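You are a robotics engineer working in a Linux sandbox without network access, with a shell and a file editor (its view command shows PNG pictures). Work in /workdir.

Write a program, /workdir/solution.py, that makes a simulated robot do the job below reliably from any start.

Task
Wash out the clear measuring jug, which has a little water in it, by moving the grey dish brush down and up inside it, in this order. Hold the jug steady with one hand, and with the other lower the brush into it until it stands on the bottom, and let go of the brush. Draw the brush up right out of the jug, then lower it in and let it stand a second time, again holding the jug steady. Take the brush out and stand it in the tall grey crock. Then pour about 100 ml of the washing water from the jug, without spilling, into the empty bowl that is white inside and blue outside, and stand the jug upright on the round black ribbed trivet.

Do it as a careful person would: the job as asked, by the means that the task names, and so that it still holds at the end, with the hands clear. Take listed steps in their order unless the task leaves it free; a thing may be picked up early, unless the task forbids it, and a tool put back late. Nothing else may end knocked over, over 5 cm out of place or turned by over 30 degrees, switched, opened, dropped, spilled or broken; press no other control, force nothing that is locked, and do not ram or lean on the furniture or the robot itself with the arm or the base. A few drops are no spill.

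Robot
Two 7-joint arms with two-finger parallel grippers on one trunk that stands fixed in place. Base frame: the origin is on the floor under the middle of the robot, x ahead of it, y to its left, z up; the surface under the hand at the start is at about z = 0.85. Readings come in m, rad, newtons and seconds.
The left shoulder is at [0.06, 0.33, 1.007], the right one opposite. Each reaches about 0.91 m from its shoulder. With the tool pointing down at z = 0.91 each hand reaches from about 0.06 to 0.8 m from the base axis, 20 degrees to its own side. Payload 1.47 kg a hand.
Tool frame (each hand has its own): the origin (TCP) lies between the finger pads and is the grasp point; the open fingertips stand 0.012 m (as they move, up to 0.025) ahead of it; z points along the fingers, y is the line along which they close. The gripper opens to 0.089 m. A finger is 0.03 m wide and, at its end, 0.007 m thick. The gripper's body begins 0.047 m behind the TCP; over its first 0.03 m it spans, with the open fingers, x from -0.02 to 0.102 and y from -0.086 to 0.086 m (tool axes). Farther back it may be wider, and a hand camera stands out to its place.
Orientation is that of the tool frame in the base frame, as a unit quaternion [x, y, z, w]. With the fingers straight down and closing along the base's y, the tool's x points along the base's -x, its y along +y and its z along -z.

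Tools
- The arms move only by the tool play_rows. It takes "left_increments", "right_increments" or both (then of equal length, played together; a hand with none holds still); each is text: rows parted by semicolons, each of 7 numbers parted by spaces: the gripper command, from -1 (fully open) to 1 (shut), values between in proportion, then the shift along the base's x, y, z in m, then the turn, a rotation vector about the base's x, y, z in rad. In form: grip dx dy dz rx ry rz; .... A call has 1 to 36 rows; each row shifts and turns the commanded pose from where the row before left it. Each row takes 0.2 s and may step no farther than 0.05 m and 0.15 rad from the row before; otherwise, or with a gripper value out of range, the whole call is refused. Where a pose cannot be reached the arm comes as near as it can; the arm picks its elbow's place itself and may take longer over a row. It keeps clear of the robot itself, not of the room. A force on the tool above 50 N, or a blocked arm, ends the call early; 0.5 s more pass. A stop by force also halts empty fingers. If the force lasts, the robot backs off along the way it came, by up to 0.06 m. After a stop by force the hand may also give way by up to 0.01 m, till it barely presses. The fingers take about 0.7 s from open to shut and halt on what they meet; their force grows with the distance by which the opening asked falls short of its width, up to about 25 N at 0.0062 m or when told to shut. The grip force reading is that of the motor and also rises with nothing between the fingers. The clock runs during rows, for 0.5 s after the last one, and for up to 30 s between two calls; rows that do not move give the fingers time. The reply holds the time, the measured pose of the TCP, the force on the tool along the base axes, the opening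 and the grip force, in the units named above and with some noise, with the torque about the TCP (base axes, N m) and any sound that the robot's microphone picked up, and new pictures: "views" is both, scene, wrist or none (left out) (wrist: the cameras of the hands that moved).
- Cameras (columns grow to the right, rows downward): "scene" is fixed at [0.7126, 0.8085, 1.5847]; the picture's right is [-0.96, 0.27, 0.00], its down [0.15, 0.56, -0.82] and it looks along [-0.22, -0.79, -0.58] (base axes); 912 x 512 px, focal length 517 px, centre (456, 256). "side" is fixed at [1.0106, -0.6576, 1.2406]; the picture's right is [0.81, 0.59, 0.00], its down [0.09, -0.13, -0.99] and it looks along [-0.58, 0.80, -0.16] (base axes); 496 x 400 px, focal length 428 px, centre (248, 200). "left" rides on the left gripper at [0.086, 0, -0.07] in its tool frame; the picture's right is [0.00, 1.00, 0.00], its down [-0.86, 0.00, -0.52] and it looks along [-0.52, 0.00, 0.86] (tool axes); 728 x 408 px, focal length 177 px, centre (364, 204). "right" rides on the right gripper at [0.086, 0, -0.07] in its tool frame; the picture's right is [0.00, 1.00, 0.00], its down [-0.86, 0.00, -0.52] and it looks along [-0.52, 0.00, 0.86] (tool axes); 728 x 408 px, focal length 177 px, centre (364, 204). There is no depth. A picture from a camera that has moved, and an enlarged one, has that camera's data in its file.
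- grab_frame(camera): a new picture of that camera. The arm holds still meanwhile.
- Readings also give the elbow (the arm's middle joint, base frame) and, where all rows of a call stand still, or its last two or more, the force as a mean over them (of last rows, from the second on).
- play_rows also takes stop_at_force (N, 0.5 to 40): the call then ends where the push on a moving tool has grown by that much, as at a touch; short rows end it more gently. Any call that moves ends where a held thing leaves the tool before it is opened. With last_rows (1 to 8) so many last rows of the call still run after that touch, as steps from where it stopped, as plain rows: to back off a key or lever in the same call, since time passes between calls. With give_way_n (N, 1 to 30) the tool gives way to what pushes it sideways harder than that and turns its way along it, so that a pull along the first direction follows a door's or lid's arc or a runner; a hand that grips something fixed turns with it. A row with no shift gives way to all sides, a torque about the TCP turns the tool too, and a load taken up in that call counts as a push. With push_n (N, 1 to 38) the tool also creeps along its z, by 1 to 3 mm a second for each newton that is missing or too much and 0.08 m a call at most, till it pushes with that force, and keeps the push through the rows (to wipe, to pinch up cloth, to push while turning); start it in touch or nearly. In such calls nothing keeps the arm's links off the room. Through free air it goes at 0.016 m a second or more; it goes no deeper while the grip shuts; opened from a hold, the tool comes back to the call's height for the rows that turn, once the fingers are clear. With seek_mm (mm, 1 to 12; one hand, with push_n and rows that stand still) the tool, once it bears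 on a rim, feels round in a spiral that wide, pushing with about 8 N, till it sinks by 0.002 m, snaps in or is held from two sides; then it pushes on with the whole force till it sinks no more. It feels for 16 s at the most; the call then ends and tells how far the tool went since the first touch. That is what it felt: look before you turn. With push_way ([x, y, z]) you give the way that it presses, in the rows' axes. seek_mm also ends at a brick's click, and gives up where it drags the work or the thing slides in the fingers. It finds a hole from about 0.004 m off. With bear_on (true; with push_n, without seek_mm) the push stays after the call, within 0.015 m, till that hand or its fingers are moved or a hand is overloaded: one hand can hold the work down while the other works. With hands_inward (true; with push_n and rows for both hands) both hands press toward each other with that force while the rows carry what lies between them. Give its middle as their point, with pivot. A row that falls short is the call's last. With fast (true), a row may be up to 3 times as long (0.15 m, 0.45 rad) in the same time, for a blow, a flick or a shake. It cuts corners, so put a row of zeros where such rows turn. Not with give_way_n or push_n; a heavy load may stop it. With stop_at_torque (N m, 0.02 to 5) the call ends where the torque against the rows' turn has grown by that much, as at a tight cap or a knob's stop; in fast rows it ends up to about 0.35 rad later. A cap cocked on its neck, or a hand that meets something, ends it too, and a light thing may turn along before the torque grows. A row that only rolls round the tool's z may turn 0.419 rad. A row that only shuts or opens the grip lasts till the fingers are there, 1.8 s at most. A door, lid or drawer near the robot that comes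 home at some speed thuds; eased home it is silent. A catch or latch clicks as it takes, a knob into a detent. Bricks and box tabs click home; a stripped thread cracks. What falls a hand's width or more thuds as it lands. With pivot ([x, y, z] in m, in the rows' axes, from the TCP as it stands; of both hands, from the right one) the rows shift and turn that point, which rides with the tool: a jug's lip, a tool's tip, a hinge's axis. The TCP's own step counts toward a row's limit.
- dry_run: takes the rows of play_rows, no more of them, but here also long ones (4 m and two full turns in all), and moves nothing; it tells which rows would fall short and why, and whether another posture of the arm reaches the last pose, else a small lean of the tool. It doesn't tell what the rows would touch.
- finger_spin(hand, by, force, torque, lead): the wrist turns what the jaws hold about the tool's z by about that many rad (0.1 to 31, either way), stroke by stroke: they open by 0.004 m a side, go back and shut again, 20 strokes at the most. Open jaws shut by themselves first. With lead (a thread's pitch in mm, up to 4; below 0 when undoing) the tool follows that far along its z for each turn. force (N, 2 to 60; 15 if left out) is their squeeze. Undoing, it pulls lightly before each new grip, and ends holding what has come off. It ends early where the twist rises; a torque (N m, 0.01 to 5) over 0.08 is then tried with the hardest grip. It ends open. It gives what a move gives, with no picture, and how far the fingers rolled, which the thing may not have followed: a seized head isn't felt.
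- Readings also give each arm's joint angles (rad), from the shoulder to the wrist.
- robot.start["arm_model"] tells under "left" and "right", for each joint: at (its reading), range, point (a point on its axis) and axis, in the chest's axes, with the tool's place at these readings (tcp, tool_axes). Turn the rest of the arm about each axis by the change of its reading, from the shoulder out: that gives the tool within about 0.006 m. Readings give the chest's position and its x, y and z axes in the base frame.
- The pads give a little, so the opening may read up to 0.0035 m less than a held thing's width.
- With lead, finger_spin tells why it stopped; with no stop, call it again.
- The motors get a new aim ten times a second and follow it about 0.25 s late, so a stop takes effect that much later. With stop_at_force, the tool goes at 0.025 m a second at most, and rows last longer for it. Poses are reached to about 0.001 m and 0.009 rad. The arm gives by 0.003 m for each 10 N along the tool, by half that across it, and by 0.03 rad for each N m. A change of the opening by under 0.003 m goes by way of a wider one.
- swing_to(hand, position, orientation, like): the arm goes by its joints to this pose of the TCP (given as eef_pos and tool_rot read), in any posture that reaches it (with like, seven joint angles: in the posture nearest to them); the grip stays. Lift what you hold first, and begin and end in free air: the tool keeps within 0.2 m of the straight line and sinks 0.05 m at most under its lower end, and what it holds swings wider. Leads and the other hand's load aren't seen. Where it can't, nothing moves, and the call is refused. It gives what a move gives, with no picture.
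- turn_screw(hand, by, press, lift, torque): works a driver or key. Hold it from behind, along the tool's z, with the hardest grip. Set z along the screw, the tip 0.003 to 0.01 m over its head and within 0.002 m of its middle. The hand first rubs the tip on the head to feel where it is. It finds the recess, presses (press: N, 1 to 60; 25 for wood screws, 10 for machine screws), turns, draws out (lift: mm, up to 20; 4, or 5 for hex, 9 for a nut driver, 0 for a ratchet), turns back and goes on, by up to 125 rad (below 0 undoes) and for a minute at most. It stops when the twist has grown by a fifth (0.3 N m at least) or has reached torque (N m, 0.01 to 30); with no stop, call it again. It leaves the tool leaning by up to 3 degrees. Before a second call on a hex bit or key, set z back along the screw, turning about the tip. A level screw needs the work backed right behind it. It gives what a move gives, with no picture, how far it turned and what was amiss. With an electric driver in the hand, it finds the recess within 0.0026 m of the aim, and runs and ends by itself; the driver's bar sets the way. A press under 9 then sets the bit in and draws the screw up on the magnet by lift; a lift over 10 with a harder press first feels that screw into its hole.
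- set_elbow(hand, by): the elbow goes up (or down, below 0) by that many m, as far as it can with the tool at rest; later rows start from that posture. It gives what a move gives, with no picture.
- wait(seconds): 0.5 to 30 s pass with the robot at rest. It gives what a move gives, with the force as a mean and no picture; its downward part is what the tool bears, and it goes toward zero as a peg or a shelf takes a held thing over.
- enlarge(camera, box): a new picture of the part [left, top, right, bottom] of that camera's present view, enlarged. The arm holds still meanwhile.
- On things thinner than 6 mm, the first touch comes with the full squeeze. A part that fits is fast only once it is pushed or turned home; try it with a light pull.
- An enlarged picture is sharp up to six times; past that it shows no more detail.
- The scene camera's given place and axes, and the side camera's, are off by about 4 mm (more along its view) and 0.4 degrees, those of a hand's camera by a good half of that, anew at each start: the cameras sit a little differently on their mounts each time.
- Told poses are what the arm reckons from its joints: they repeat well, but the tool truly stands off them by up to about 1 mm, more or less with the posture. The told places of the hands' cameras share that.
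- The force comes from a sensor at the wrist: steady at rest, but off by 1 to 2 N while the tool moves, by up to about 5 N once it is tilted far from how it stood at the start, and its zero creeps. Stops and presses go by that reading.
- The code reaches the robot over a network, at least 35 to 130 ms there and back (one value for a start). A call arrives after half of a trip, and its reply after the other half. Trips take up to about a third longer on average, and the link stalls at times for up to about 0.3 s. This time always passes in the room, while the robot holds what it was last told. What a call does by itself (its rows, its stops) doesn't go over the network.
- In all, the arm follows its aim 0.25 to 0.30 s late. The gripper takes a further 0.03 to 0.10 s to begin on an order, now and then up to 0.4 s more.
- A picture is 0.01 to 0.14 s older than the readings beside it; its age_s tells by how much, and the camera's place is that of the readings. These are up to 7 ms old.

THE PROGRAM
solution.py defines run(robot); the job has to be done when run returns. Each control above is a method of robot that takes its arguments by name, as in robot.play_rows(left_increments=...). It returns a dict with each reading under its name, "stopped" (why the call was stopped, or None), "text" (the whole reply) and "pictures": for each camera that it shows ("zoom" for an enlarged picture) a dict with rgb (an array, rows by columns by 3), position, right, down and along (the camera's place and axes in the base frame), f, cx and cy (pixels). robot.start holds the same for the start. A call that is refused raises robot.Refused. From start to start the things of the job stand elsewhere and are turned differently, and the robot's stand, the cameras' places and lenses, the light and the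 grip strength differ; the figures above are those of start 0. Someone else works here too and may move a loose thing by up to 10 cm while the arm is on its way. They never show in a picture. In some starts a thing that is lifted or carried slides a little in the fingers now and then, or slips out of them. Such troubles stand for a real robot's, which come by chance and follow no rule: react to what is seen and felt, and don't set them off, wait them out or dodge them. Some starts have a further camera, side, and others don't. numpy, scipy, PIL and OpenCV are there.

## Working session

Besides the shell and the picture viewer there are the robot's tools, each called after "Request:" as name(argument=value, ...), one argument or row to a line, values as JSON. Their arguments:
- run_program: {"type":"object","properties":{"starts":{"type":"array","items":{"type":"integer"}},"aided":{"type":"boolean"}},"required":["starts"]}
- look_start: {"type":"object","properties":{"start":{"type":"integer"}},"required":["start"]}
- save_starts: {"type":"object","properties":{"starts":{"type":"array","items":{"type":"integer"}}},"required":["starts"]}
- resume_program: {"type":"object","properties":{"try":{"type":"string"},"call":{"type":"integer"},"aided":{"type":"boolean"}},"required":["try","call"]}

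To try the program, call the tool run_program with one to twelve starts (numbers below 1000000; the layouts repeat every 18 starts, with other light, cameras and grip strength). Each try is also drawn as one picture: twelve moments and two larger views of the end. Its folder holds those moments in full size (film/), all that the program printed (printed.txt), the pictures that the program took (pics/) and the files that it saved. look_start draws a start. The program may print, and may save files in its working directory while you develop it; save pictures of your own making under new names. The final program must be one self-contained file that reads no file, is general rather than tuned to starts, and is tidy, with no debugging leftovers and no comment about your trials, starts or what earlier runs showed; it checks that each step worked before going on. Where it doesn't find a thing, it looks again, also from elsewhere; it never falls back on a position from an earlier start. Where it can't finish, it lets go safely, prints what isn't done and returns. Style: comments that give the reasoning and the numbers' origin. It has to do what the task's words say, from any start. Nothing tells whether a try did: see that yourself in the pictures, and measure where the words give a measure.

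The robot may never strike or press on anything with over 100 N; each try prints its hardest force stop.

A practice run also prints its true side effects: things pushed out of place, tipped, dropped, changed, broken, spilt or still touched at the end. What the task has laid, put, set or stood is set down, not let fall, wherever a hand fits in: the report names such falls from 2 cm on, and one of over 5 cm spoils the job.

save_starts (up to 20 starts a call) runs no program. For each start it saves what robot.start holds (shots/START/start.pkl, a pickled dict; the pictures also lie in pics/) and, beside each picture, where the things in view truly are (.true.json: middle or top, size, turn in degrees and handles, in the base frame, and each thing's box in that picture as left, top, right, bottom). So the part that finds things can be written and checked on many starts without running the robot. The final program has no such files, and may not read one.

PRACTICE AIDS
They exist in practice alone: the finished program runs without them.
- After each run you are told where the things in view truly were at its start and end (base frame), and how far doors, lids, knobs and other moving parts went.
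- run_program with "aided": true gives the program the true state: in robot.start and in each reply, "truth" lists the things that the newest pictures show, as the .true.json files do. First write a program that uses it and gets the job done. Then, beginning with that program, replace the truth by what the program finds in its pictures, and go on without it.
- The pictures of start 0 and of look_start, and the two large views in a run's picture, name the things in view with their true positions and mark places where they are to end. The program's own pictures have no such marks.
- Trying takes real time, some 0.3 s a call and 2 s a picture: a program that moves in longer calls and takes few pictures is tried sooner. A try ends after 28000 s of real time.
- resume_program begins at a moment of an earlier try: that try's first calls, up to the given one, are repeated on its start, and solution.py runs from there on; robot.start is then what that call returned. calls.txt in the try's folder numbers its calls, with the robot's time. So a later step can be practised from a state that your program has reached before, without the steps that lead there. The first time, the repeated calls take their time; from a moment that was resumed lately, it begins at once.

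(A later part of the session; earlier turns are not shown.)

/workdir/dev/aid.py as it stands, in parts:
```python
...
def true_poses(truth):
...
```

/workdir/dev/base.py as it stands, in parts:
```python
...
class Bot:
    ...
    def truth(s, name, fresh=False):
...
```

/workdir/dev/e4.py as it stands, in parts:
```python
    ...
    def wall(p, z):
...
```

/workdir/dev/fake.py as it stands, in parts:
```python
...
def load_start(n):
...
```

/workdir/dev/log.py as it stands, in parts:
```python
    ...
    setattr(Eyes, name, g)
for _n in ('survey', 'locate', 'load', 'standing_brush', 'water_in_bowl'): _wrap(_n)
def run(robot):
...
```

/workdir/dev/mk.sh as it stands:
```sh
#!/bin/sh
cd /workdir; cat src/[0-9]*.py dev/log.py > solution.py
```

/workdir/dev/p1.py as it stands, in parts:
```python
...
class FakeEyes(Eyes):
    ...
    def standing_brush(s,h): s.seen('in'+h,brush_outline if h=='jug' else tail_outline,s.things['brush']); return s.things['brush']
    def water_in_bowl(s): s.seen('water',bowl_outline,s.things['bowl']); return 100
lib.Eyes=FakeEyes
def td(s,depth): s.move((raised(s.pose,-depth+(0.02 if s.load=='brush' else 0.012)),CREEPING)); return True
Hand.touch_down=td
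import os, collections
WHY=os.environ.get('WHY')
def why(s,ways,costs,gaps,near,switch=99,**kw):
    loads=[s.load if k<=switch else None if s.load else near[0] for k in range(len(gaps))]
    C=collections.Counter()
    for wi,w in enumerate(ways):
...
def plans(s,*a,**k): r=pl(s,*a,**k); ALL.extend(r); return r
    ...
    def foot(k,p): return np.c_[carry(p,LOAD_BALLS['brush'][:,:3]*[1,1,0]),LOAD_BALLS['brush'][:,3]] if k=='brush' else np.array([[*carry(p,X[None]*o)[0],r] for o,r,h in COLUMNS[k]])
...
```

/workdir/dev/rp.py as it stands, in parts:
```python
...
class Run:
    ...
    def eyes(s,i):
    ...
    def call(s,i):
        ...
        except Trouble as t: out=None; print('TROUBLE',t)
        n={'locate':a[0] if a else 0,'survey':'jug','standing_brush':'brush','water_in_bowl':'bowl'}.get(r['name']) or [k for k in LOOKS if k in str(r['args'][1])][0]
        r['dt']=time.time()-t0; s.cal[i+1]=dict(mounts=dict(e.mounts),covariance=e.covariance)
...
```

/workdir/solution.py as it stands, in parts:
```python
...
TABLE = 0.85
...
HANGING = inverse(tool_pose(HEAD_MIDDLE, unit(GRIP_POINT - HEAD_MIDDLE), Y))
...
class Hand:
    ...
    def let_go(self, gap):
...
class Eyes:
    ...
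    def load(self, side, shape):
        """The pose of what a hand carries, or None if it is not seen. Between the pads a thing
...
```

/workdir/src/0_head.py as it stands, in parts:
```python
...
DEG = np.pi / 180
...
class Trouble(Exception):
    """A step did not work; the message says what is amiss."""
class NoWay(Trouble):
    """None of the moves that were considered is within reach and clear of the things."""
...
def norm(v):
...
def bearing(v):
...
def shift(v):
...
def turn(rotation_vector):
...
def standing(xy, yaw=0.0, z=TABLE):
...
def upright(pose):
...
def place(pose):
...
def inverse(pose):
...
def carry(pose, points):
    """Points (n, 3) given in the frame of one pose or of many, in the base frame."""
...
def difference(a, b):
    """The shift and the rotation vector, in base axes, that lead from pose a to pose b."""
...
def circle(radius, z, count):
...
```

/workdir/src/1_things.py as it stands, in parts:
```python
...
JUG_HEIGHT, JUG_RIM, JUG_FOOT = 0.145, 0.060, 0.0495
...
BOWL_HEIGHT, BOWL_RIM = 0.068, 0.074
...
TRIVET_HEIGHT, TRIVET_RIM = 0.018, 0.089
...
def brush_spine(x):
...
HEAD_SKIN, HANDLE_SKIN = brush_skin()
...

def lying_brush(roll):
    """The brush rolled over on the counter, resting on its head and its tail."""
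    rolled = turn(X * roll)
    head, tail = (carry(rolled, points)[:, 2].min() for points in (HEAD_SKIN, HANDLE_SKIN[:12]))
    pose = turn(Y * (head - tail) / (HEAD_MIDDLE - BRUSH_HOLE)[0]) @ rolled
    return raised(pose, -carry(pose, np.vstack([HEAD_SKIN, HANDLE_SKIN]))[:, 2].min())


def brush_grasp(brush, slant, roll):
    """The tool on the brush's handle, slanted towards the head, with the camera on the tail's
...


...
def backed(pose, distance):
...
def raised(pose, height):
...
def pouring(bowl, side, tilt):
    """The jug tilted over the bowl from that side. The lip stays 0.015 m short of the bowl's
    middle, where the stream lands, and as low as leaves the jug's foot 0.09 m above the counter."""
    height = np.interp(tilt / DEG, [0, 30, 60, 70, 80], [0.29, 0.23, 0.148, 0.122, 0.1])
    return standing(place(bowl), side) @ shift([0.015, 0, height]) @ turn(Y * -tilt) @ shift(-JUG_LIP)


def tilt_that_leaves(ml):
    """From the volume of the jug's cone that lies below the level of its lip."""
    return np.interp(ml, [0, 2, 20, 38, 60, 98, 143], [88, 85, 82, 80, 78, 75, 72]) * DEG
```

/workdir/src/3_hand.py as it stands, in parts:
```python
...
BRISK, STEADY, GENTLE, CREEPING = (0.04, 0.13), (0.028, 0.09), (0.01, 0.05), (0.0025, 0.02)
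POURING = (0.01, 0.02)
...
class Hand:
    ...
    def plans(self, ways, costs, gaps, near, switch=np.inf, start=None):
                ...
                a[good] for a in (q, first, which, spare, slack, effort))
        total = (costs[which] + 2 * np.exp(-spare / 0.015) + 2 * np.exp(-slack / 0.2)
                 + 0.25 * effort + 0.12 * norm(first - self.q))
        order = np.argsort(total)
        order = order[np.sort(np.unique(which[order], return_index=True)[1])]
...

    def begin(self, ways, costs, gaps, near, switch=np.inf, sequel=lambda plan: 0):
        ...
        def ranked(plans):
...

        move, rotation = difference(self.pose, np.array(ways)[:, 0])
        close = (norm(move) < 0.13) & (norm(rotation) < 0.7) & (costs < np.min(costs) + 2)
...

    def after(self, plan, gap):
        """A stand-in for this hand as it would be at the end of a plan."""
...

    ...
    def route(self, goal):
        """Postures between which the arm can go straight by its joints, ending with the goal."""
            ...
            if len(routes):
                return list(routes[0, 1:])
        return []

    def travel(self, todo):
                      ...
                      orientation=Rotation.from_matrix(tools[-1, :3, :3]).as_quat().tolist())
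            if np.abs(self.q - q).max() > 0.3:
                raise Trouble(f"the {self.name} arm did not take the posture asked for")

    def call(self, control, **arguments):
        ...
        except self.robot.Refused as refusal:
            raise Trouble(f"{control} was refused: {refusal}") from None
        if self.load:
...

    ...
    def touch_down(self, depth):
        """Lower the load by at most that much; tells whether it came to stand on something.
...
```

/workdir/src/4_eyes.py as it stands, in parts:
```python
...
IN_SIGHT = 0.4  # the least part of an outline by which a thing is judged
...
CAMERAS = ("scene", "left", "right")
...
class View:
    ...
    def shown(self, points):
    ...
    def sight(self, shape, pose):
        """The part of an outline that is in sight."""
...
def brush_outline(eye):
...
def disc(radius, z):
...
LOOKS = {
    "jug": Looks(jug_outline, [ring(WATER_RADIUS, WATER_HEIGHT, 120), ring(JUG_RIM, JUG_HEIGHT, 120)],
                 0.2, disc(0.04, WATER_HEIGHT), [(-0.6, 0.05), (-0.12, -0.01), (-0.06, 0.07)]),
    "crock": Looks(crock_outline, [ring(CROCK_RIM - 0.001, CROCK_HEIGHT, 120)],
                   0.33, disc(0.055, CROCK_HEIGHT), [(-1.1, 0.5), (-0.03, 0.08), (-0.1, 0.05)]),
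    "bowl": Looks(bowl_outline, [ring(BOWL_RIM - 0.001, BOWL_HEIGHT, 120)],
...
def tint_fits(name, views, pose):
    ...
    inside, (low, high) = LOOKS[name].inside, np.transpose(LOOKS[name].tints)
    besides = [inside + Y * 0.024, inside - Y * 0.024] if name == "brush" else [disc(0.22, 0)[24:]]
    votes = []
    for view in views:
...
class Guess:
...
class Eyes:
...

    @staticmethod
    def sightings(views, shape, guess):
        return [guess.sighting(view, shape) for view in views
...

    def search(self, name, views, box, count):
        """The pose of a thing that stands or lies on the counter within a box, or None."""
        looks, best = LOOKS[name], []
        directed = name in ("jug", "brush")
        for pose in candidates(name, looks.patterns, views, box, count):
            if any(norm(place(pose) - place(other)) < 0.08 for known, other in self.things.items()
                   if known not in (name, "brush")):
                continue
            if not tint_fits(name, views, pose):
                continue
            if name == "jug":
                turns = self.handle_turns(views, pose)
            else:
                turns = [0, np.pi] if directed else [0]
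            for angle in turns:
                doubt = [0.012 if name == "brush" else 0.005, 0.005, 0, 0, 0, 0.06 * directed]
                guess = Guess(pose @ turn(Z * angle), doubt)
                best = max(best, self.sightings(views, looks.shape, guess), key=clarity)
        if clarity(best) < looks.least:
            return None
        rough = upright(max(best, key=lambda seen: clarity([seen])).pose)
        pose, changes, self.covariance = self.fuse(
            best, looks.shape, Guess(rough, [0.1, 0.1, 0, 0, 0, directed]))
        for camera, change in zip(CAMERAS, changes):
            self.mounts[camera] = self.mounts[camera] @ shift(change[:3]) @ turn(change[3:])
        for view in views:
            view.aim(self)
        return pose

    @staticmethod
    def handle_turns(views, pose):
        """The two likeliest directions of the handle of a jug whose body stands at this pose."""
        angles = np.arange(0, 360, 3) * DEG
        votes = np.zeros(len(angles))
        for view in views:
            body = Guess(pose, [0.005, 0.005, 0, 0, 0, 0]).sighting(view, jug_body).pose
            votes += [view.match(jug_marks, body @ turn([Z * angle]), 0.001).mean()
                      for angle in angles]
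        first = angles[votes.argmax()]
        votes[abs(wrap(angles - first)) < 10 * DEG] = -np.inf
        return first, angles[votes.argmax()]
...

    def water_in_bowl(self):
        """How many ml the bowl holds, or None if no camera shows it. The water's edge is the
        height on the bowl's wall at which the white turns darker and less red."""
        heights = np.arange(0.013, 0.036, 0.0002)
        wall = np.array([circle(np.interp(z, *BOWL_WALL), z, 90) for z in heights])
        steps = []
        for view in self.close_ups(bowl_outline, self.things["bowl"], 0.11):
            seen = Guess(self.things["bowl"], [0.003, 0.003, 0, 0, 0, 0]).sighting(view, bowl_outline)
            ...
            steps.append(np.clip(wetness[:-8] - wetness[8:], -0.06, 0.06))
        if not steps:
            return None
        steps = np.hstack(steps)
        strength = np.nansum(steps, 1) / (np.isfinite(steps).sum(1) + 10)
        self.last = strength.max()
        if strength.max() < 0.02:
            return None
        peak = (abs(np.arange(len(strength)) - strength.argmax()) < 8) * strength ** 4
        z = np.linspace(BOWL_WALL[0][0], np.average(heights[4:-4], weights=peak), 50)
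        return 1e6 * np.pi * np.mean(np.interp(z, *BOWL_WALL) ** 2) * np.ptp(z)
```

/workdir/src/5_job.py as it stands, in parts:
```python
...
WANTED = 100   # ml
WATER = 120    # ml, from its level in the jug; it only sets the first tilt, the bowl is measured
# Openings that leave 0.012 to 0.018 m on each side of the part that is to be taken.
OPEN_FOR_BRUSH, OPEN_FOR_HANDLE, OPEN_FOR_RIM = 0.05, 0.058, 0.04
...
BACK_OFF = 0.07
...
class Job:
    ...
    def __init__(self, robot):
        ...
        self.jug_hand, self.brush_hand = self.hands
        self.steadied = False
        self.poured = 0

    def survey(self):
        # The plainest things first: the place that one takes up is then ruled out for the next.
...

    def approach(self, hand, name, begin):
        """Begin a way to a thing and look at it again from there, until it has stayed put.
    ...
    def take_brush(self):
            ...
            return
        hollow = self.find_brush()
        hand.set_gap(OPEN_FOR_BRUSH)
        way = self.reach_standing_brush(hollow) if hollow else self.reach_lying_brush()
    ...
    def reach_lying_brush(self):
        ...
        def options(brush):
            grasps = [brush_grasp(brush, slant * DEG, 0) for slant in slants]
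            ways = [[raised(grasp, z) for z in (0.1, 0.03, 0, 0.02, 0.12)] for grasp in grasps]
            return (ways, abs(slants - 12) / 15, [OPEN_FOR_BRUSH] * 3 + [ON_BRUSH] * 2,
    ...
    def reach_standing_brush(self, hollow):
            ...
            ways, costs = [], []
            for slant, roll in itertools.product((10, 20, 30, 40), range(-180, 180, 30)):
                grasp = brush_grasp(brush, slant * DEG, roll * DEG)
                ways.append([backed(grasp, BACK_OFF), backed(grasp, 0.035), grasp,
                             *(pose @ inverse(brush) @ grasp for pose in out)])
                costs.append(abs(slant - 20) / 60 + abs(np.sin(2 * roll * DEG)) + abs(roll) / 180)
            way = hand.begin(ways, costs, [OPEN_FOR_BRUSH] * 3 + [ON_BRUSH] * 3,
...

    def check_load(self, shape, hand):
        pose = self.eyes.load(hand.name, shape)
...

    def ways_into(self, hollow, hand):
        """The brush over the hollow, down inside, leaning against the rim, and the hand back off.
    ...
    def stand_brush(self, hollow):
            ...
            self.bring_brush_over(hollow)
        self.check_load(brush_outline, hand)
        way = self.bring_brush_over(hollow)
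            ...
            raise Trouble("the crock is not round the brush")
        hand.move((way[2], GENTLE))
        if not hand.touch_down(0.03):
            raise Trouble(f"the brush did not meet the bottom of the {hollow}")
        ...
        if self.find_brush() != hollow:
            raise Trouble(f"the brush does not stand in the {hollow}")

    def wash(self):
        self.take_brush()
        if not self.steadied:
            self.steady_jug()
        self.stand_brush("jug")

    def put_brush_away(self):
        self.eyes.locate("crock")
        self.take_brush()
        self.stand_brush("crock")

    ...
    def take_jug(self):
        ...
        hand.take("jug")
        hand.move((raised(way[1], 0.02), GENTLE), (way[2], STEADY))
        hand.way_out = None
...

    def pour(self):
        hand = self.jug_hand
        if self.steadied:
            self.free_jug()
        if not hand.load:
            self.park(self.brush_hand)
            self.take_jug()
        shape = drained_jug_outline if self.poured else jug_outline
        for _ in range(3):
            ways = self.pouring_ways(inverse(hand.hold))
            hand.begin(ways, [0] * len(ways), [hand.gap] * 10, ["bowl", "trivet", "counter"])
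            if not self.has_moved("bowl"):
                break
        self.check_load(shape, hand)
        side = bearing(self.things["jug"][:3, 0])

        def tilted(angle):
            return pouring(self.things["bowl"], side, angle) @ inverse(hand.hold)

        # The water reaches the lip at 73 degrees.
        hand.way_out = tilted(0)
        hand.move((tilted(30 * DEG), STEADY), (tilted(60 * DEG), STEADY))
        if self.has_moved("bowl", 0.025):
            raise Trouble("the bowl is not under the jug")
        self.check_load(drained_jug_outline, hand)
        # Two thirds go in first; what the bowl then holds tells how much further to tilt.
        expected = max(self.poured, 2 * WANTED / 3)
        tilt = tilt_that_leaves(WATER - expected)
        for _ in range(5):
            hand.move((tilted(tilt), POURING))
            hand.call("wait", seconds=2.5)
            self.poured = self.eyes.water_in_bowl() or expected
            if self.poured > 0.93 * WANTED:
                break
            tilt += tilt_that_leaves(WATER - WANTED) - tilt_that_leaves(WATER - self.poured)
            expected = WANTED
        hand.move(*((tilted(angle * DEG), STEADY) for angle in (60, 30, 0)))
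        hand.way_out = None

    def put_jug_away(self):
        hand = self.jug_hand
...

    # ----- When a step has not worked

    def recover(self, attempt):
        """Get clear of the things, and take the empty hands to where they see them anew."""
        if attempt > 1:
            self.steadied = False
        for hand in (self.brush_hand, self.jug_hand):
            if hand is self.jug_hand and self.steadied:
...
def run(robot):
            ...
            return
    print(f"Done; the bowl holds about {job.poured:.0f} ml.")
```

View /workdir/view/z.png

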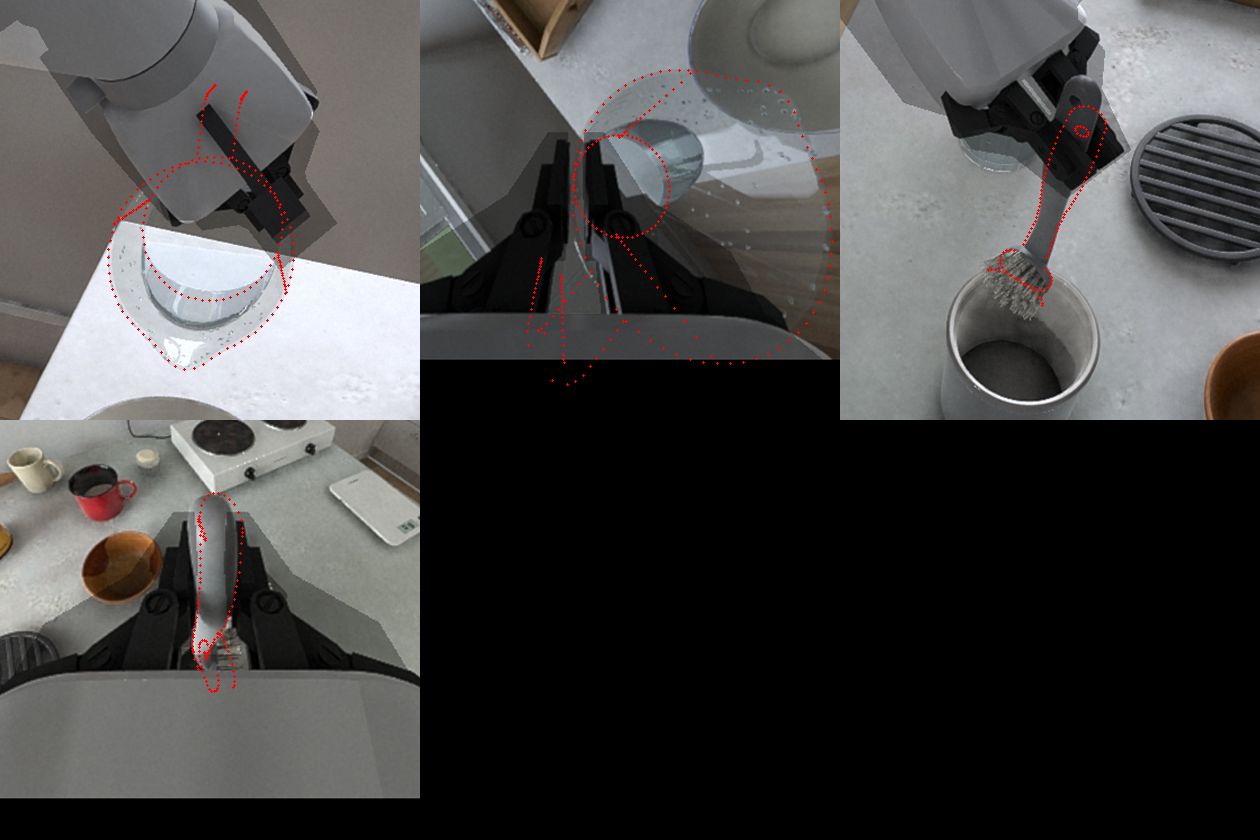

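```bash
cd /workdir; export OMP_NUM_THREADS=1
cat > /tmp/ed.py <<'E'
def sub(p,*pairs):
    p='/workdir/'+p; s=open(p).read()
    for a,b in zip(pairs[::2],pairs[1::2]):
        if isinstance(a,tuple):
            i=s.index(a[0]); j=s.index(a[1],i) if a[1] else len(s); s=s[:i]+b+s[j:]
        else:
            assert s.count(a)==1,(s.count(a),a); s=s.replace(a,b)
    open(p,'w').write(s)
E
cp /tmp/ed.py dev/ed.py
cd dev; python3 - <<'E'
from ed import sub
sub('src/1_things.py',
('def lying_brush','def brush_grasp'),'''def lying_brush(roll):
    """The brush rolled over on the counter, pitched so that its middle lies as low as it can."""
    poses = turn(np.outer(np.arange(-20, 20, 0.5) * DEG, Y)) @ turn(X * roll)
    poses[:, 2, 3] = -carry(poses, np.vstack([HEAD_SKIN, HANDLE_SKIN]))[..., 2].min(1)
    return poses[carry(poses, brush_spine(np.zeros(1)))[:, 0, 2].argmin()]


''',
'[0.29, 0.23, 0.148, 0.122, 0.1]','[0.26, 0.23, 0.148, 0.122, 0.1]',
('def tilt_that_leaves',None),'''def tilt_that_leaves(ml):
    """The jug's measured capacity when tilted. At 86 degrees its wall is level and it runs dry."""
    return np.interp(ml, [0, 20, 50, 84, 100, 120], [86, 82, 78, 74, 71, 68]) * DEG


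''')
sub('src/4_eyes.py',
'''    besides = [inside + Y * 0.024, inside - Y * 0.024] if name == "brush" else [disc(0.22, 0)[24:]]
''','''    across = 0.024 * np.cross(pose[2, :3], X)
    besides = [inside + across, inside - across] if name == "brush" else [disc(0.22, 0)[24:]]
''',
('    def search(','    @staticmethod\n    def handle_turns'),'''    def search(self, name, views, box, count):
        """The pose of a thing that stands or lies on the counter within a box, or None."""
        looks, directed = LOOKS[name], name in ("jug", "brush")
        doubt = [0.012 if name == "brush" else 0.005, 0.005, 0, 0, 0, 0.06 * directed]
        found = [([], None)]
        for rest, patterns in self.rests(name):
            for pose in candidates(name, patterns, views, box, count):
                taken = any(norm(place(pose) - place(other)) < 0.08
                            for known, other in self.things.items() if known not in (name, "brush"))
                if taken or not tint_fits(name, views, pose @ rest):
                    continue
                if name == "jug":
                    turns = self.handle_turns(views, pose)
                else:
                    turns = [0, np.pi] if directed else [0]
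                for angle in turns:
                    guess = Guess(pose @ turn(Z * angle) @ rest, doubt, inverse(rest))
                    found.append((self.sightings(views, looks.shape, guess), rest))
        best, rest = max(found, key=lambda pair: clarity(pair[0]))
        if clarity(best) < looks.least:
            return None
        rough = upright(max(best, key=lambda seen: clarity([seen])).pose @ inverse(rest)) @ rest
        pose, changes, covariance = self.fuse(
            best, looks.shape, Guess(rough, [0.1, 0.1, 0, 0, 0, directed], inverse(rest)))
        # The height of a brush that has rolled over is too unsure to set the cameras by.
        if rest[2, 2] == 1:
            self.covariance = covariance
            for camera, change in zip(CAMERAS, changes):
                self.mounts[camera] = self.mounts[camera] @ shift(change[:3]) @ turn(change[3:])
            for view in views:
                view.aim(self)
        return pose

    def rests(self, name):
        """The ways in which a thing may rest on the counter, each with the patterns that it is
        then searched by. A brush that has fallen may lie on its side or on its back."""
        yield np.eye(4), LOOKS[name].patterns
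        last = self.things.get(name, standing([0, 0]))
        if name == "brush" and not np.allclose(last, upright(last)):
            for rest in map(lying_brush, np.array([65, 95, 125, 180, 235, 265, 295]) * DEG):
                points, tangents = np.hsplit(brush_outline(rest[2, :3]), 2)
                yield rest, [np.c_[carry(rest, points), tangents @ rest[:3, :3].T]]

''',
('    def water_in_bowl','        heights ='),'''    def jug_on_trivet(self):
        """Whether the jug is seen to stand upright with its whole foot on the trivet."""
        last = self.things["jug"]
        guess = Guess(raised(upright(last), TRIVET_HEIGHT), [0.008, 0.008, 0, 0, 0, 0.1])
        views = self.close_ups(drained_jug_outline, guess.pose)
        pose = self.refine(views, drained_jug_outline, [guess], LOOKS["jug"].least)
        return (pose is not None
                and norm((place(pose) - place(self.things["trivet"]))[:2]) < TRIVET_RIM - JUG_FOOT)

    def water_in_bowl(self):
        """How many ml the bowl holds, or None if no camera sees into it. The water's edge is the
        height on the bowl's wall at which the white turns darker and less red. Under 20 ml
        hardly cover the floor, and read as 0."""
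''',
'''        steps = []
        for view in self.close_ups(bowl''','''        steps = [np.zeros((len(heights) - 8, 0))]
        for view in self.close_ups(bowl''',
('        if not steps:\n','        peak ='),'''        steps = np.hstack(steps)
        counts = np.isfinite(steps).sum(1)
        strength = np.nansum(steps, 1) / (counts + 10)
        self.last = '%.3f %d %d' % (strength.max(), counts[0], counts[-1])
        if strength.max() < 0.02:
            return 0 if counts.min() > 20 else None
''')
sub('src/3_hand.py',
'''        total = (costs[which] + 2 * np.exp(-spare / 0.015) + 2 * np.exp(-slack / 0.2)
                 + 0.25 * effort + 0.12 * norm(first - self.q))
''','''        # An arm that is twisted about its long links is hard to get on from.
        total = (costs[which] + 2 * np.exp(-spare / 0.015) + 2 * np.exp(-slack / 0.2)
                 + 0.25 * effort + 0.12 * norm(first - self.q) + 0.04 * norm(first[:, [2, 4]]) ** 2)
''',
('        move, rotation = difference(self.pose, np.array(ways)[:, 0])','    def after('),'''        def from_here(ways, costs):
            return self.plans([[self.pose, *way] for way in ways], costs, [self.gap, *gaps],
                              near, switch + 1, self.q) if len(ways) else []

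        ways = np.array(ways)
        move, rotation = difference(self.pose, ways[:, 0])
        close = (norm(move) < 0.13) & (norm(rotation) < 0.7) & (costs < np.min(costs) + 2)
        close |= self.load == "jug"
        for plan in ranked(from_here(ways[close], (costs + 0.5 * norm(rotation))[close])):
            self.move((plan.way[1], STEADY))
            return plan.way[1:]
        for plan in ranked(self.plans(ways, costs, gaps, near, switch)):
            with suppress(NoWay):
                self.travel(self.route(plan.first))
                if abs(self.q - plan.first).max() < 0.12 or from_here([plan.way], [0]):
                    return plan.way
        raise NoWay(f"the {self.name} hand cannot get to the {near[0]}")

''',
'''                return list(routes[0, 1:])
        return []
''','''                return list(routes[0, 1:])
        raise NoWay(f"the {self.name} arm is hemmed in")
''',
'''            if np.abs(self.q - q).max() > 0.3:
                raise Trouble(''','''            if todo and abs(self.q - q).max() > 0.3:
                raise NoWay(''',
'raise Trouble(f"{control} was refused','raise NoWay(f"{control} was refused')
sub('src/5_job.py',
'''        self.steadied = False
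        self.poured = 0
''','''        self.steadied = False
        self.brush_seen_in = None   # the hollow that the brush has just been seen to stand in
        self.poured = 0
''',
'''        hollow = self.find_brush()
        hand.set_gap''','''        hollow, self.brush_seen_in = self.brush_seen_in or self.find_brush(), None
        hand.set_gap''',
'''            grasps = [brush_grasp(brush, slant * DEG, 0) for slant in slants]
''','''            roll = np.arctan2(-brush[2, 1], brush[2, 2])
            grasps = [brush_grasp(brush, slant * DEG, roll) for slant in slants]
''',
'''            for slant, roll in itertools.product((10, 20, 30, 40), range(-180, 180, 30)):
                grasp = brush_grasp(brush, slant * DEG, roll * DEG)
''','''            # The oval handle rolls in the fingers unless they close along one of its axes.
            for slant, roll, skew in itertools.product((10, 20, 30, 40), (-90, 0, 90, 180),
                                                       (-20, 0, 20)):
                grasp = brush_grasp(brush, slant * DEG, (roll + skew) * DEG)
''',
'abs(np.sin(2 * roll * DEG)) + abs(roll) / 180','abs(skew) / 25 + abs(roll) / 180',
'if not hand.touch_down(0.03):','if not hand.touch_down(0.035):',
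'''            raise Trouble(f"the brush does not stand in the {hollow}")
''','''            raise Trouble(f"the brush does not stand in the {hollow}")
        self.brush_seen_in = hollow
''',
'''        self.eyes.locate("crock")
        self.take_brush()
''','''        self.take_brush()
        if self.steadied:
            self.free_jug()
            self.park(self.jug_hand)
        self.eyes.locate("crock")
''',
'hand.move((raised(way[1], 0.02), GENTLE), (way[2], STEADY))','hand.move((way[2], GENTLE))',
('    def pour(self)','    # ----- When a step'),'''    def pour(self):
        """Pour in portions. After each the jug goes back to 60 degrees, short of the 68 at which
        the water reaches the lip, and the bowl is measured once its ripples have died down."""
        hand = self.jug_hand
        if not hand.load:
            self.park(self.brush_hand)
            self.take_jug()
        for _ in range(3):
            ways = self.pouring_ways(inverse(hand.hold))
            hand.begin(ways, [0] * len(ways), [hand.gap] * 10, ["bowl", "trivet", "counter"])
            if not self.has_moved("bowl"):
                break
        self.check_load(drained_jug_outline if self.poured else jug_outline, hand)
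        side = bearing(self.things["jug"][:3, 0])

        def tilted(angle):
            return pouring(self.things["bowl"], side, angle) @ inverse(hand.hold)

        hand.way_out = tilted(0)
        hand.move((tilted(30 * DEG), STEADY), (tilted(60 * DEG), STEADY))
        tilt = tilt_that_leaves(WATER - self.poured)
        while self.poured < 0.94 * WANTED and tilt < 95 * DEG:
            self.check_load(drained_jug_outline, hand)
            if self.has_moved("bowl", 0.025):
                raise Trouble("the bowl is not under the jug")
            aim = min(self.poured + PORTION, WANTED)
            tilt += tilt_that_leaves(WATER - aim) - tilt_that_leaves(WATER - self.poured)
            hand.move((tilted(66 * DEG), GENTLE), (tilted(tilt), POURING))
            hand.call("wait", seconds=3)
            hand.move((tilted(60 * DEG), STEADY))
            hand.call("wait", seconds=2)
            seen = self.eyes.water_in_bowl()
            self.poured = aim if seen is None else max(seen, self.poured)
        hand.move((tilted(30 * DEG), STEADY), (tilted(0), STEADY))
        hand.way_out = None

    def put_jug_away(self):
        hand = self.jug_hand

        def begin():
            # The ribs reach 0.03 m further than the jug's foot.
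            ways, costs = zip(*((way + [backed(way[-1], BACK_OFF)], 60 * short)
                                for short in (0, 0.01, 0.025)
                                for way in self.ways_onto_trivet(inverse(hand.hold), short)))
            return hand.begin(ways, costs, [hand.gap] * 4, ["trivet", "counter"], switch=2)

        if not hand.load:
            if self.eyes.jug_on_trivet():
                return
            self.take_jug()
        begin()
        self.check_load(drained_jug_outline, hand)
        way = self.approach(hand, "trivet", begin)
        hand.move((way[1], STEADY))
        if not hand.touch_down(0.032) or self.has_moved("trivet"):
            raise Trouble("the trivet is not under the jug")
        hand.way_out = backed(hand.pose, BACK_OFF)
        self.free_jug()
        self.park(hand)
        if not self.eyes.jug_on_trivet():
            raise Trouble("the jug is not seen on the trivet")

''',
'WATER = 120    # ml, from its level in the jug; it only sets the first tilt, the bowl is measured\n',
'''WATER = 120    # ml, from its level in the jug; it only sets the tilts, the bowl is measured
PORTION = 50   # ml; 6 degrees of tilt, so even a tilt that is misjudged by as much is not too far
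''',
'''        if attempt > 1:
            self.steadied = False
''','''        self.brush_seen_in = None
        if attempt > 1:
            self.steadied = False
''')
sub('dev/p1.py',"    def water_in_bowl(s): s.seen('water',bowl_outline,s.things['bowl']); return 100\n",
"""    def water_in_bowl(s):
        c=[]; P=s.things['bowl']; wall=circle(.051,.026,90)
        for cam,p in s.plain.items():
            v=s.view(cam,p,place(P)+Z*.06); rays=carry(inverse(P),v.eye[None])-wall; at=wall+rays*(BOWL_HEIGHT-wall[:,2:])/rays[:,2:]
            c.append(int(((norm(at[:,:2])<BOWL_RIM-.008)&v.shown(carry(P,wall))).sum()*(v.sight(bowl_outline,P)>IN_SIGHT)))
        if sum(c)<45: LOG.append(f'<water {c}>')
        return 100
    def jug_on_trivet(s): s.seen('ontrivet',drained_jug_outline,s.things['jug']); return True
""","(0.02 if s.load=='brush'","(0.025 if s.load=='brush'")
sub('dev/log.py',"'water_in_bowl'): _wrap","'water_in_bowl', 'jug_on_trivet'): _wrap")
sub('dev/rp.py',"'water_in_bowl':'bowl'}","'water_in_bowl':'bowl','jug_on_trivet':'jug'}")
E
(python3 p1.py 0 9 > /tmp/p0.txt 2>&1 &); python3 p1.py 9 18 > /tmp/p1.txt 2>&1; sleep 10; cat /tmp/p0.txt /tmp/p1.txt | grep -v '^Done'
```

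```text
0 yaw 22 95 ok t=119 cpu=7 steady_j:32/1.7 bring_br:2/2.6 bring_br:2/2.1 bring_br:2/2.1 bring_br:2/2.1 take_jug:9/0.9
1 yaw 82 -96 ok t=123 cpu=7 reach_ly:1/2.5 steady_j:0/0.4 steady_j:2/1.7 take_jug:2/0.8
2 yaw 179 -111 ok t=129 cpu=7 reach_ly: rearrang:9/1.8 steady_j:0/0.0 steady_j:7/1.2 take_jug:8/1.0
3 yaw 89 -77 ok t=121 cpu=7 steady_j:0/0.2 steady_j:2/1.6 take_jug:2/0.9
4 yaw -165 155 ok t=117 cpu=7 steady_j:7/1.4 take_jug:6/1.0
5 yaw 90 -65 ok t=122 cpu=7 steady_j:0/0.4 steady_j:2/1.7 take_jug:9/0.9
6 yaw -8 82 ok t=122 cpu=6 steady_j:36/1.7 bring_br:2/2.5 bring_br:2/2.1 bring_br:2/2.1 bring_br:2/2.1 take_jug:9/1.7 put_jug_:11/2.3
7 yaw -44 92 ok t=123 cpu=8 steady_j:38/1.8(3s) bring_br:2/2.4 bring_br:2/2.1 reach_st:15/3.0 bring_br:2/2.2 bring_br:2/2.2 reach_st:15/2.8 take_jug:9/1.0
8 yaw 173 -94 ok t=117 cpu=7 steady_j:0/0.3 steady_j:7/1.3 take_jug:6/1.0
9 yaw 101 -78 ok t=121 cpu=7 steady_j:0/0.2 steady_j:2/1.6 take_jug:2/0.8
10 yaw 174 112 ok t=115 cpu=6 steady_j:7/1.2 take_jug:8/0.9
11 yaw -146 -177 ok t=116 cpu=6 steady_j:7/1.2 take_jug:6/1.0
12 yaw -15 -80 ok t=135 cpu=7 steady_j:0/0.3 steady_j:36/1.7 bring_br:2/2.5 bring_br:2/2.2 bring_br:2/2.2 bring_br:2/2.2 take_jug: rearrang:159/1.9 take_jug:5/2.4 put_jug_:29/2.2
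13 yaw 90 3 ok t=125 cpu=7 steady_j:6/0.8 steady_j:2/1.6 take_jug:0/1.1
14 yaw -114 118 ok t=121 cpu=7 steady_j:18/1.6 bring_br:2/2.5 bring_br:2/2.2 reach_st:28/2.5 bring_br:2/2.3 bring_br:2/2.3 reach_st:28/2.1 take_jug:6/1.1
15 yaw 88 -59 ok t=119 cpu=7 steady_j:3/0.5 steady_j:2/1.7 take_jug:2/0.9
16 yaw 2 78 ok t=125 cpu=5 steady_j:28/1.8 bring_br:2/2.4 bring_br:2/2.1 bring_br:2/2.1 bring_br:2/2.1 take_jug:5/1.9
17 yaw -22 -85 ok t=133 cpu=9 steady_j:0/0.2 steady_j:36/1.7 bring_br:2/2.4 bring_br:2/2.2 bring_br:2/2.2 bring_br:2/2.2 take_jug: rearrang:263/2.1 take_jug:1/1.0
```

```bash
cd /workdir/dev; export OMP_NUM_THREADS=1; python3 - <<'E'
from ed import sub
sub('src/5_job.py',
('    def check_load(','    def ways_into('),'''''',
'''    def approach(self,''','''    def has_slid(self, hand, shape, limit=0):
        """Look how the load sits in the hand; a turn by less than limit is put down to the eyes."""
        pose = self.eyes.load(hand.name, shape)
        if pose is None or norm(difference(self.things[hand.load], pose)[1]) < limit:
            return False
        self.things[hand.load], hand.hold = pose, inverse(hand.pose) @ pose
        return True

    def approach(self,''',
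'self.check_load(brush_outline, hand)','self.has_slid(hand, brush_outline)',
'self.check_load(drained_jug_outline if self.poured else jug_outline, hand)','self.has_slid(hand, drained_jug_outline if self.poured else jug_outline)',
('        tilt = tilt_that_leaves(WATER - self.poured)\n','        hand.move((tilted(30 * DEG), STEADY), (tilted(0)'),'''        extra = 0   # how much more tilt than expected the last portion took
        for _ in range(7):
            if self.has_slid(hand, drained_jug_outline, 6 * DEG):
                extra = 0
            if self.has_moved("bowl", 0.025):
                raise Trouble("the bowl is not under the jug")
            aim = min(self.poured + PORTION, WANTED)
            tilt = min(tilt_that_leaves(WATER - aim) + extra, STEEPEST)
            hand.move((tilted(66 * DEG), GENTLE), (tilted(tilt), POURING))
            hand.call("wait", seconds=3)
            hand.move((tilted(60 * DEG), STEADY))
            hand.call("wait", seconds=2)
            seen = self.eyes.water_in_bowl()
            self.poured = aim if seen is None else max(seen, self.poured)
            if self.poured > 0.94 * WANTED or tilt == STEEPEST:
                break
            extra = tilt - tilt_that_leaves(WATER - self.poured)
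''',
'''        begin()
        self.check_load(drained_jug_outline, hand)''','''        begin()
        self.has_slid(hand, drained_jug_outline)''',
'# Openings that leave','STEEPEST = 92 * DEG\n# Openings that leave',
'''    print(f"Done; the bowl holds about {job.poured:.0f} ml.")''','''    verdict = "Done" if abs(job.poured - WANTED) < 0.2 * WANTED else "Done but for the amount"
    print(f"{verdict}: the bowl holds about {job.poured:.0f} ml.")''')
E
cat > e6.py <<'E'


def run(robot):
    job = Job(robot); job.survey(); hand = job.brush_hand
    for k in range(4):
        try:
            job.take_brush()
            print('gap', hand.gap, end=' ')
            before = job.things['brush']; job.has_slid(hand, brush_outline); print('slid', np.round(difference(before, job.things['brush'])[1] @ before[:3, :3] / DEG))
            if k == 3: break
            c = place(job.origins['brush'])
            if k == 1: poses = [standing(c, a, TABLE + 0.06) @ turn(Y * -40 * DEG) @ turn(Z * r) @ HANGING for r in (0, np.pi) for a in [bearing(job.origins['brush'][:3, 0])]]; poses = [shift(0.08 * job.origins['brush'][:3, 0]) @ p for p in poses]; costs = [1, 0]
            else: rolls = np.array([100, 80, 60, 40]) * (1 - k); poses = [raised(job.origins['brush'], z) @ turn(X * r * DEG) for r in rolls for z in (0.08, 0.13)]; costs = 0.3 * np.arange(8)
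            hand.begin([[p @ inverse(hand.hold)] for p in poses], costs, [0.05], ['counter'])
            hand.let_go(0.05); hand.call('wait', seconds=1); job.park(hand)
            job.eyes.locate('brush'); b = job.things['brush']
            print(k, 'roll %.0f yaw %.0f' % (np.arctan2(b[2, 1], b[2, 2]) / DEG, bearing(b[:3, 0]) / DEG), np.round(carry(b, np.array([[0, 0, .0195]])), 3), [(t['centre'], t['yaw'], t['tilt'], t['foot_top_z']) for t in robot.truth.values() if 'brush' in t['name']])
        except Trouble as t:
            print(k, t); job.recover(k)
E
cd ..; cat src/[0-9]*.py dev/e6.py dev/log.py > solution.py; cd dev; python3 - <<'E'
from lib import *
for n in range(18):
    T=true_poses(load_start(n)['truth']); print(n,{k:np.round(place(p)[:2],2).tolist() for k,p in T.items()},'%.0f'%(bearing(T['brush'][:3,0])/DEG))
for r in range(0,181,15): p=lying_brush(r*DEG); print(r,np.round([carry(p,brush_spine(np.zeros(1)))[0,2],p[2,0]/DEG],4))
E
```

```text
0 {'jug': [0.49, 0.1], 'brush': [0.36, -0.15], 'crock': [0.65, -0.21], 'bowl': [0.42, 0.34], 'trivet': [0.79, 0.25]} 95
1 {'jug': [0.45, 0.05], 'brush': [0.32, 0.02], 'crock': [0.51, -0.14], 'bowl': [0.32, 0.37], 'trivet': [0.68, 0.23]} -96
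2 {'jug': [0.54, 0.04], 'brush': [0.44, -0.16], 'crock': [0.64, -0.13], 'bowl': [0.57, 0.27], 'trivet': [0.82, 0.18]} -111
3 {'jug': [0.55, 0.13], 'brush': [0.4, -0.13], 'crock': [0.64, -0.15], 'bowl': [0.47, 0.47], 'trivet': [0.79, 0.14]} -77
4 {'jug': [0.45, 0.18], 'brush': [0.41, -0.21], 'crock': [0.65, -0.14], 'bowl': [0.45, 0.41], 'trivet': [0.85, 0.26]} 155
5 {'jug': [0.55, 0.05], 'brush': [0.39, 0.01], 'crock': [0.65, -0.12], 'bowl': [0.48, 0.46], 'trivet': [0.76, 0.25]} -65
6 {'jug': [0.47, 0.01], 'brush': [0.45, -0.25], 'crock': [0.66, -0.17], 'bowl': [0.41, 0.38], 'trivet': [0.83, 0.17]} 82
7 {'jug': [0.34, 0.14], 'brush': [0.29, -0.15], 'crock': [0.54, -0.21], 'bowl': [0.34, 0.47], 'trivet': [0.82, 0.28]} 92
8 {'jug': [0.59, 0.2], 'brush': [0.38, 0.02], 'crock': [0.61, -0.14], 'bowl': [0.37, 0.53], 'trivet': [0.82, 0.28]} -94
9 {'jug': [0.52, 0.09], 'brush': [0.37, -0.14], 'crock': [0.57, -0.16], 'bowl': [0.37, 0.46], 'trivet': [0.75, 0.24]} -78
10 {'jug': [0.46, -0.04], 'brush': [0.35, -0.26], 'crock': [0.67, -0.14], 'bowl': [0.44, 0.18], 'trivet': [0.72, 0.25]} 112
11 {'jug': [0.47, 0.06], 'brush': [0.36, -0.31], 'crock': [0.54, -0.12], 'bowl': [0.26, 0.26], 'trivet': [0.75, 0.22]} -177
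12 {'jug': [0.63, 0.05], 'brush': [0.41, -0.01], 'crock': [0.64, -0.19], 'bowl': [0.58, 0.33], 'trivet': [0.86, 0.17]} -80
13 {'jug': [0.55, 0.0], 'brush': [0.5, -0.13], 'crock': [0.58, -0.29], 'bowl': [0.4, 0.38], 'trivet': [0.85, 0.15]} 3
14 {'jug': [0.48, 0.19], 'brush': [0.44, -0.16], 'crock': [0.63, -0.24], 'bowl': [0.41, 0.49], 'trivet': [0.9, 0.19]} 118
15 {'jug': [0.55, -0.04], 'brush': [0.33, -0.07], 'crock': [0.61, -0.27], 'bowl': [0.32, 0.18], 'trivet': [0.59, 0.21]} -59
16 {'jug': [0.57, 0.05], 'brush': [0.36, -0.1], 'crock': [0.56, -0.12], 'bowl': [0.33, 0.3], 'trivet': [0.74, 0.3]} 78
17 {'jug': [0.58, 0.08], 'brush': [0.46, -0.17], 'crock': [0.65, -0.14], 'bowl': [0.37, 0.12], 'trivet': [0.85, 0.14]} -85
0 [0.024 0.   ]
15 [0.025 0.5  ]
30 [0.026 2.   ]
45 [0.027 2.499]
60 [0.025 3.498]
75 [0.023 3.498]
90 [0.019 3.498]
105 [0.016 4.495]
120 [0.014 5.492]
135 [0.011 6.486]
150 [0.008 6.486]
165 [0.007 7.479]
180 [0.007 7.974]
```

Request:
run_program(
  starts=[22,32],
  aided=true,
)

```text
start 22: the program ran to its end; ended at 144 s after 79 calls; force stops 0; side effects: dish brush is still touched; picture: runs/011_start22/film.png
truly, at the start (base frame, m): measuring jug middle [0.437, 0.176, 0.922], turned -165.0 degrees; dish brush middle [0.412, -0.212, 0.87], turned 155.0 degrees; utensil crock middle [0.654, -0.136, 0.93], turned -54.0 degrees; cereal bowl middle [0.449, 0.412, 0.884], turned -91.0 degrees; trivet top [0.854, 0.259, 0.868], turned -101.0 degrees
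truly, at the end (base frame, m): measuring jug middle [0.437, 0.176, 0.922], turned -165.0 degrees; dish brush middle [0.368, -0.349, 0.987], turned 132.0 degrees; utensil crock middle [0.654, -0.136, 0.93], turned -54.0 degrees; cereal bowl middle [0.449, 0.412, 0.884], turned -91.0 degrees; trivet top [0.854, 0.259, 0.868], turned -101.0 degrees; tablespoon middle [0.72, -0.305, 0.859], turned 4.0 degrees; kitchen scale tare button middle [0.601, -0.751, 0.869], slid to -0.0 (shut 0.0, open 0.002); kitchen scale middle [0.69, -0.7, 0.859], turned -93.0 degrees
truly, parts that move: left hot plate heat dial turns from 210 (shut) to 0 (open) degrees: 210 at the start, 210 to 210 on the way, 210 at the end; kitchen scale tare button slides from 0 (shut) to 2 (open) mm: -0 at the start, -0 to -0 on the way, -0 at the end
0 the brush slipped out of the right hand
gap 0.0248 slid [-0. -0.  0.]
1 roll -65 yaw 151 [[ 0.478 -0.237  0.873]] [([0.483, -0.243, 0.87], 158.0, 0, [0.85, 0.889])]
gap 0.0248 slid [ 1.  3. -0.]
2 roll 95 yaw 125 [[ 0.377 -0.345  0.867]] [([0.374, -0.346, 0.867], 126.0, 100, [0.832, 0.903])]
gap 0.0161 slid [ 6.  5. -1.]
real 292 s, cpu 74 s

start 32: the program crashed; ended at 0 s after 3 calls; force stops 0; side effects: none; picture: runs/011_start32/film.png
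truly, at the start (base frame, m): measuring jug middle [0.471, 0.174, 0.922], turned -114.0 degrees; dish brush middle [0.439, -0.155, 0.87], turned 118.0 degrees; utensil crock middle [0.628, -0.238, 0.93], turned 103.0 degrees; cereal bowl middle [0.406, 0.489, 0.884], turned -149.0 degrees; trivet top [0.897, 0.194, 0.868], turned -83.0 degrees
truly, at the end (base frame, m): measuring jug middle [0.471, 0.174, 0.922], turned -114.0 degrees; dish brush middle [0.439, -0.155, 0.87], turned 118.0 degrees; utensil crock middle [0.628, -0.238, 0.93], turned 103.0 degrees; cereal bowl middle [0.406, 0.489, 0.884], turned -149.0 degrees; trivet top [0.897, 0.194, 0.868], turned -83.0 degrees
real 15 s, cpu 9 s
Traceback (most recent call last):
  File "solution.py", line 1852, in run
    try: _run(Proxy(robot))
         ~~~~^^^^^^^^^^^^^^
  File "solution.py", line 1800, in run
    job = Job(robot); job.survey(); hand = job.brush_hand
                      ~~~~~~~~~~^^
  File "solution.py", line 1346, in survey
    self.eyes.survey([name for name in ("crock", "bowl", "trivet", "jug", "brush")
    ~~~~~~~~~~~~~~~~^^^^^^^^^^^^^^^^^^^^^^^^^^^^^^^^^^^^^^^^^^^^^^^^^^^^^^^^^^^^^^
  File "solution.py", line 1844, in g
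    try: r['out'] = fn(s, *a); return r['out']
                    ~~^^^^^^^
  File "solution.py", line 1230, in survey
    raise Trouble(f"the {name} is not to be seen")
<run_path>.Trouble: the brush is not to be seen
```

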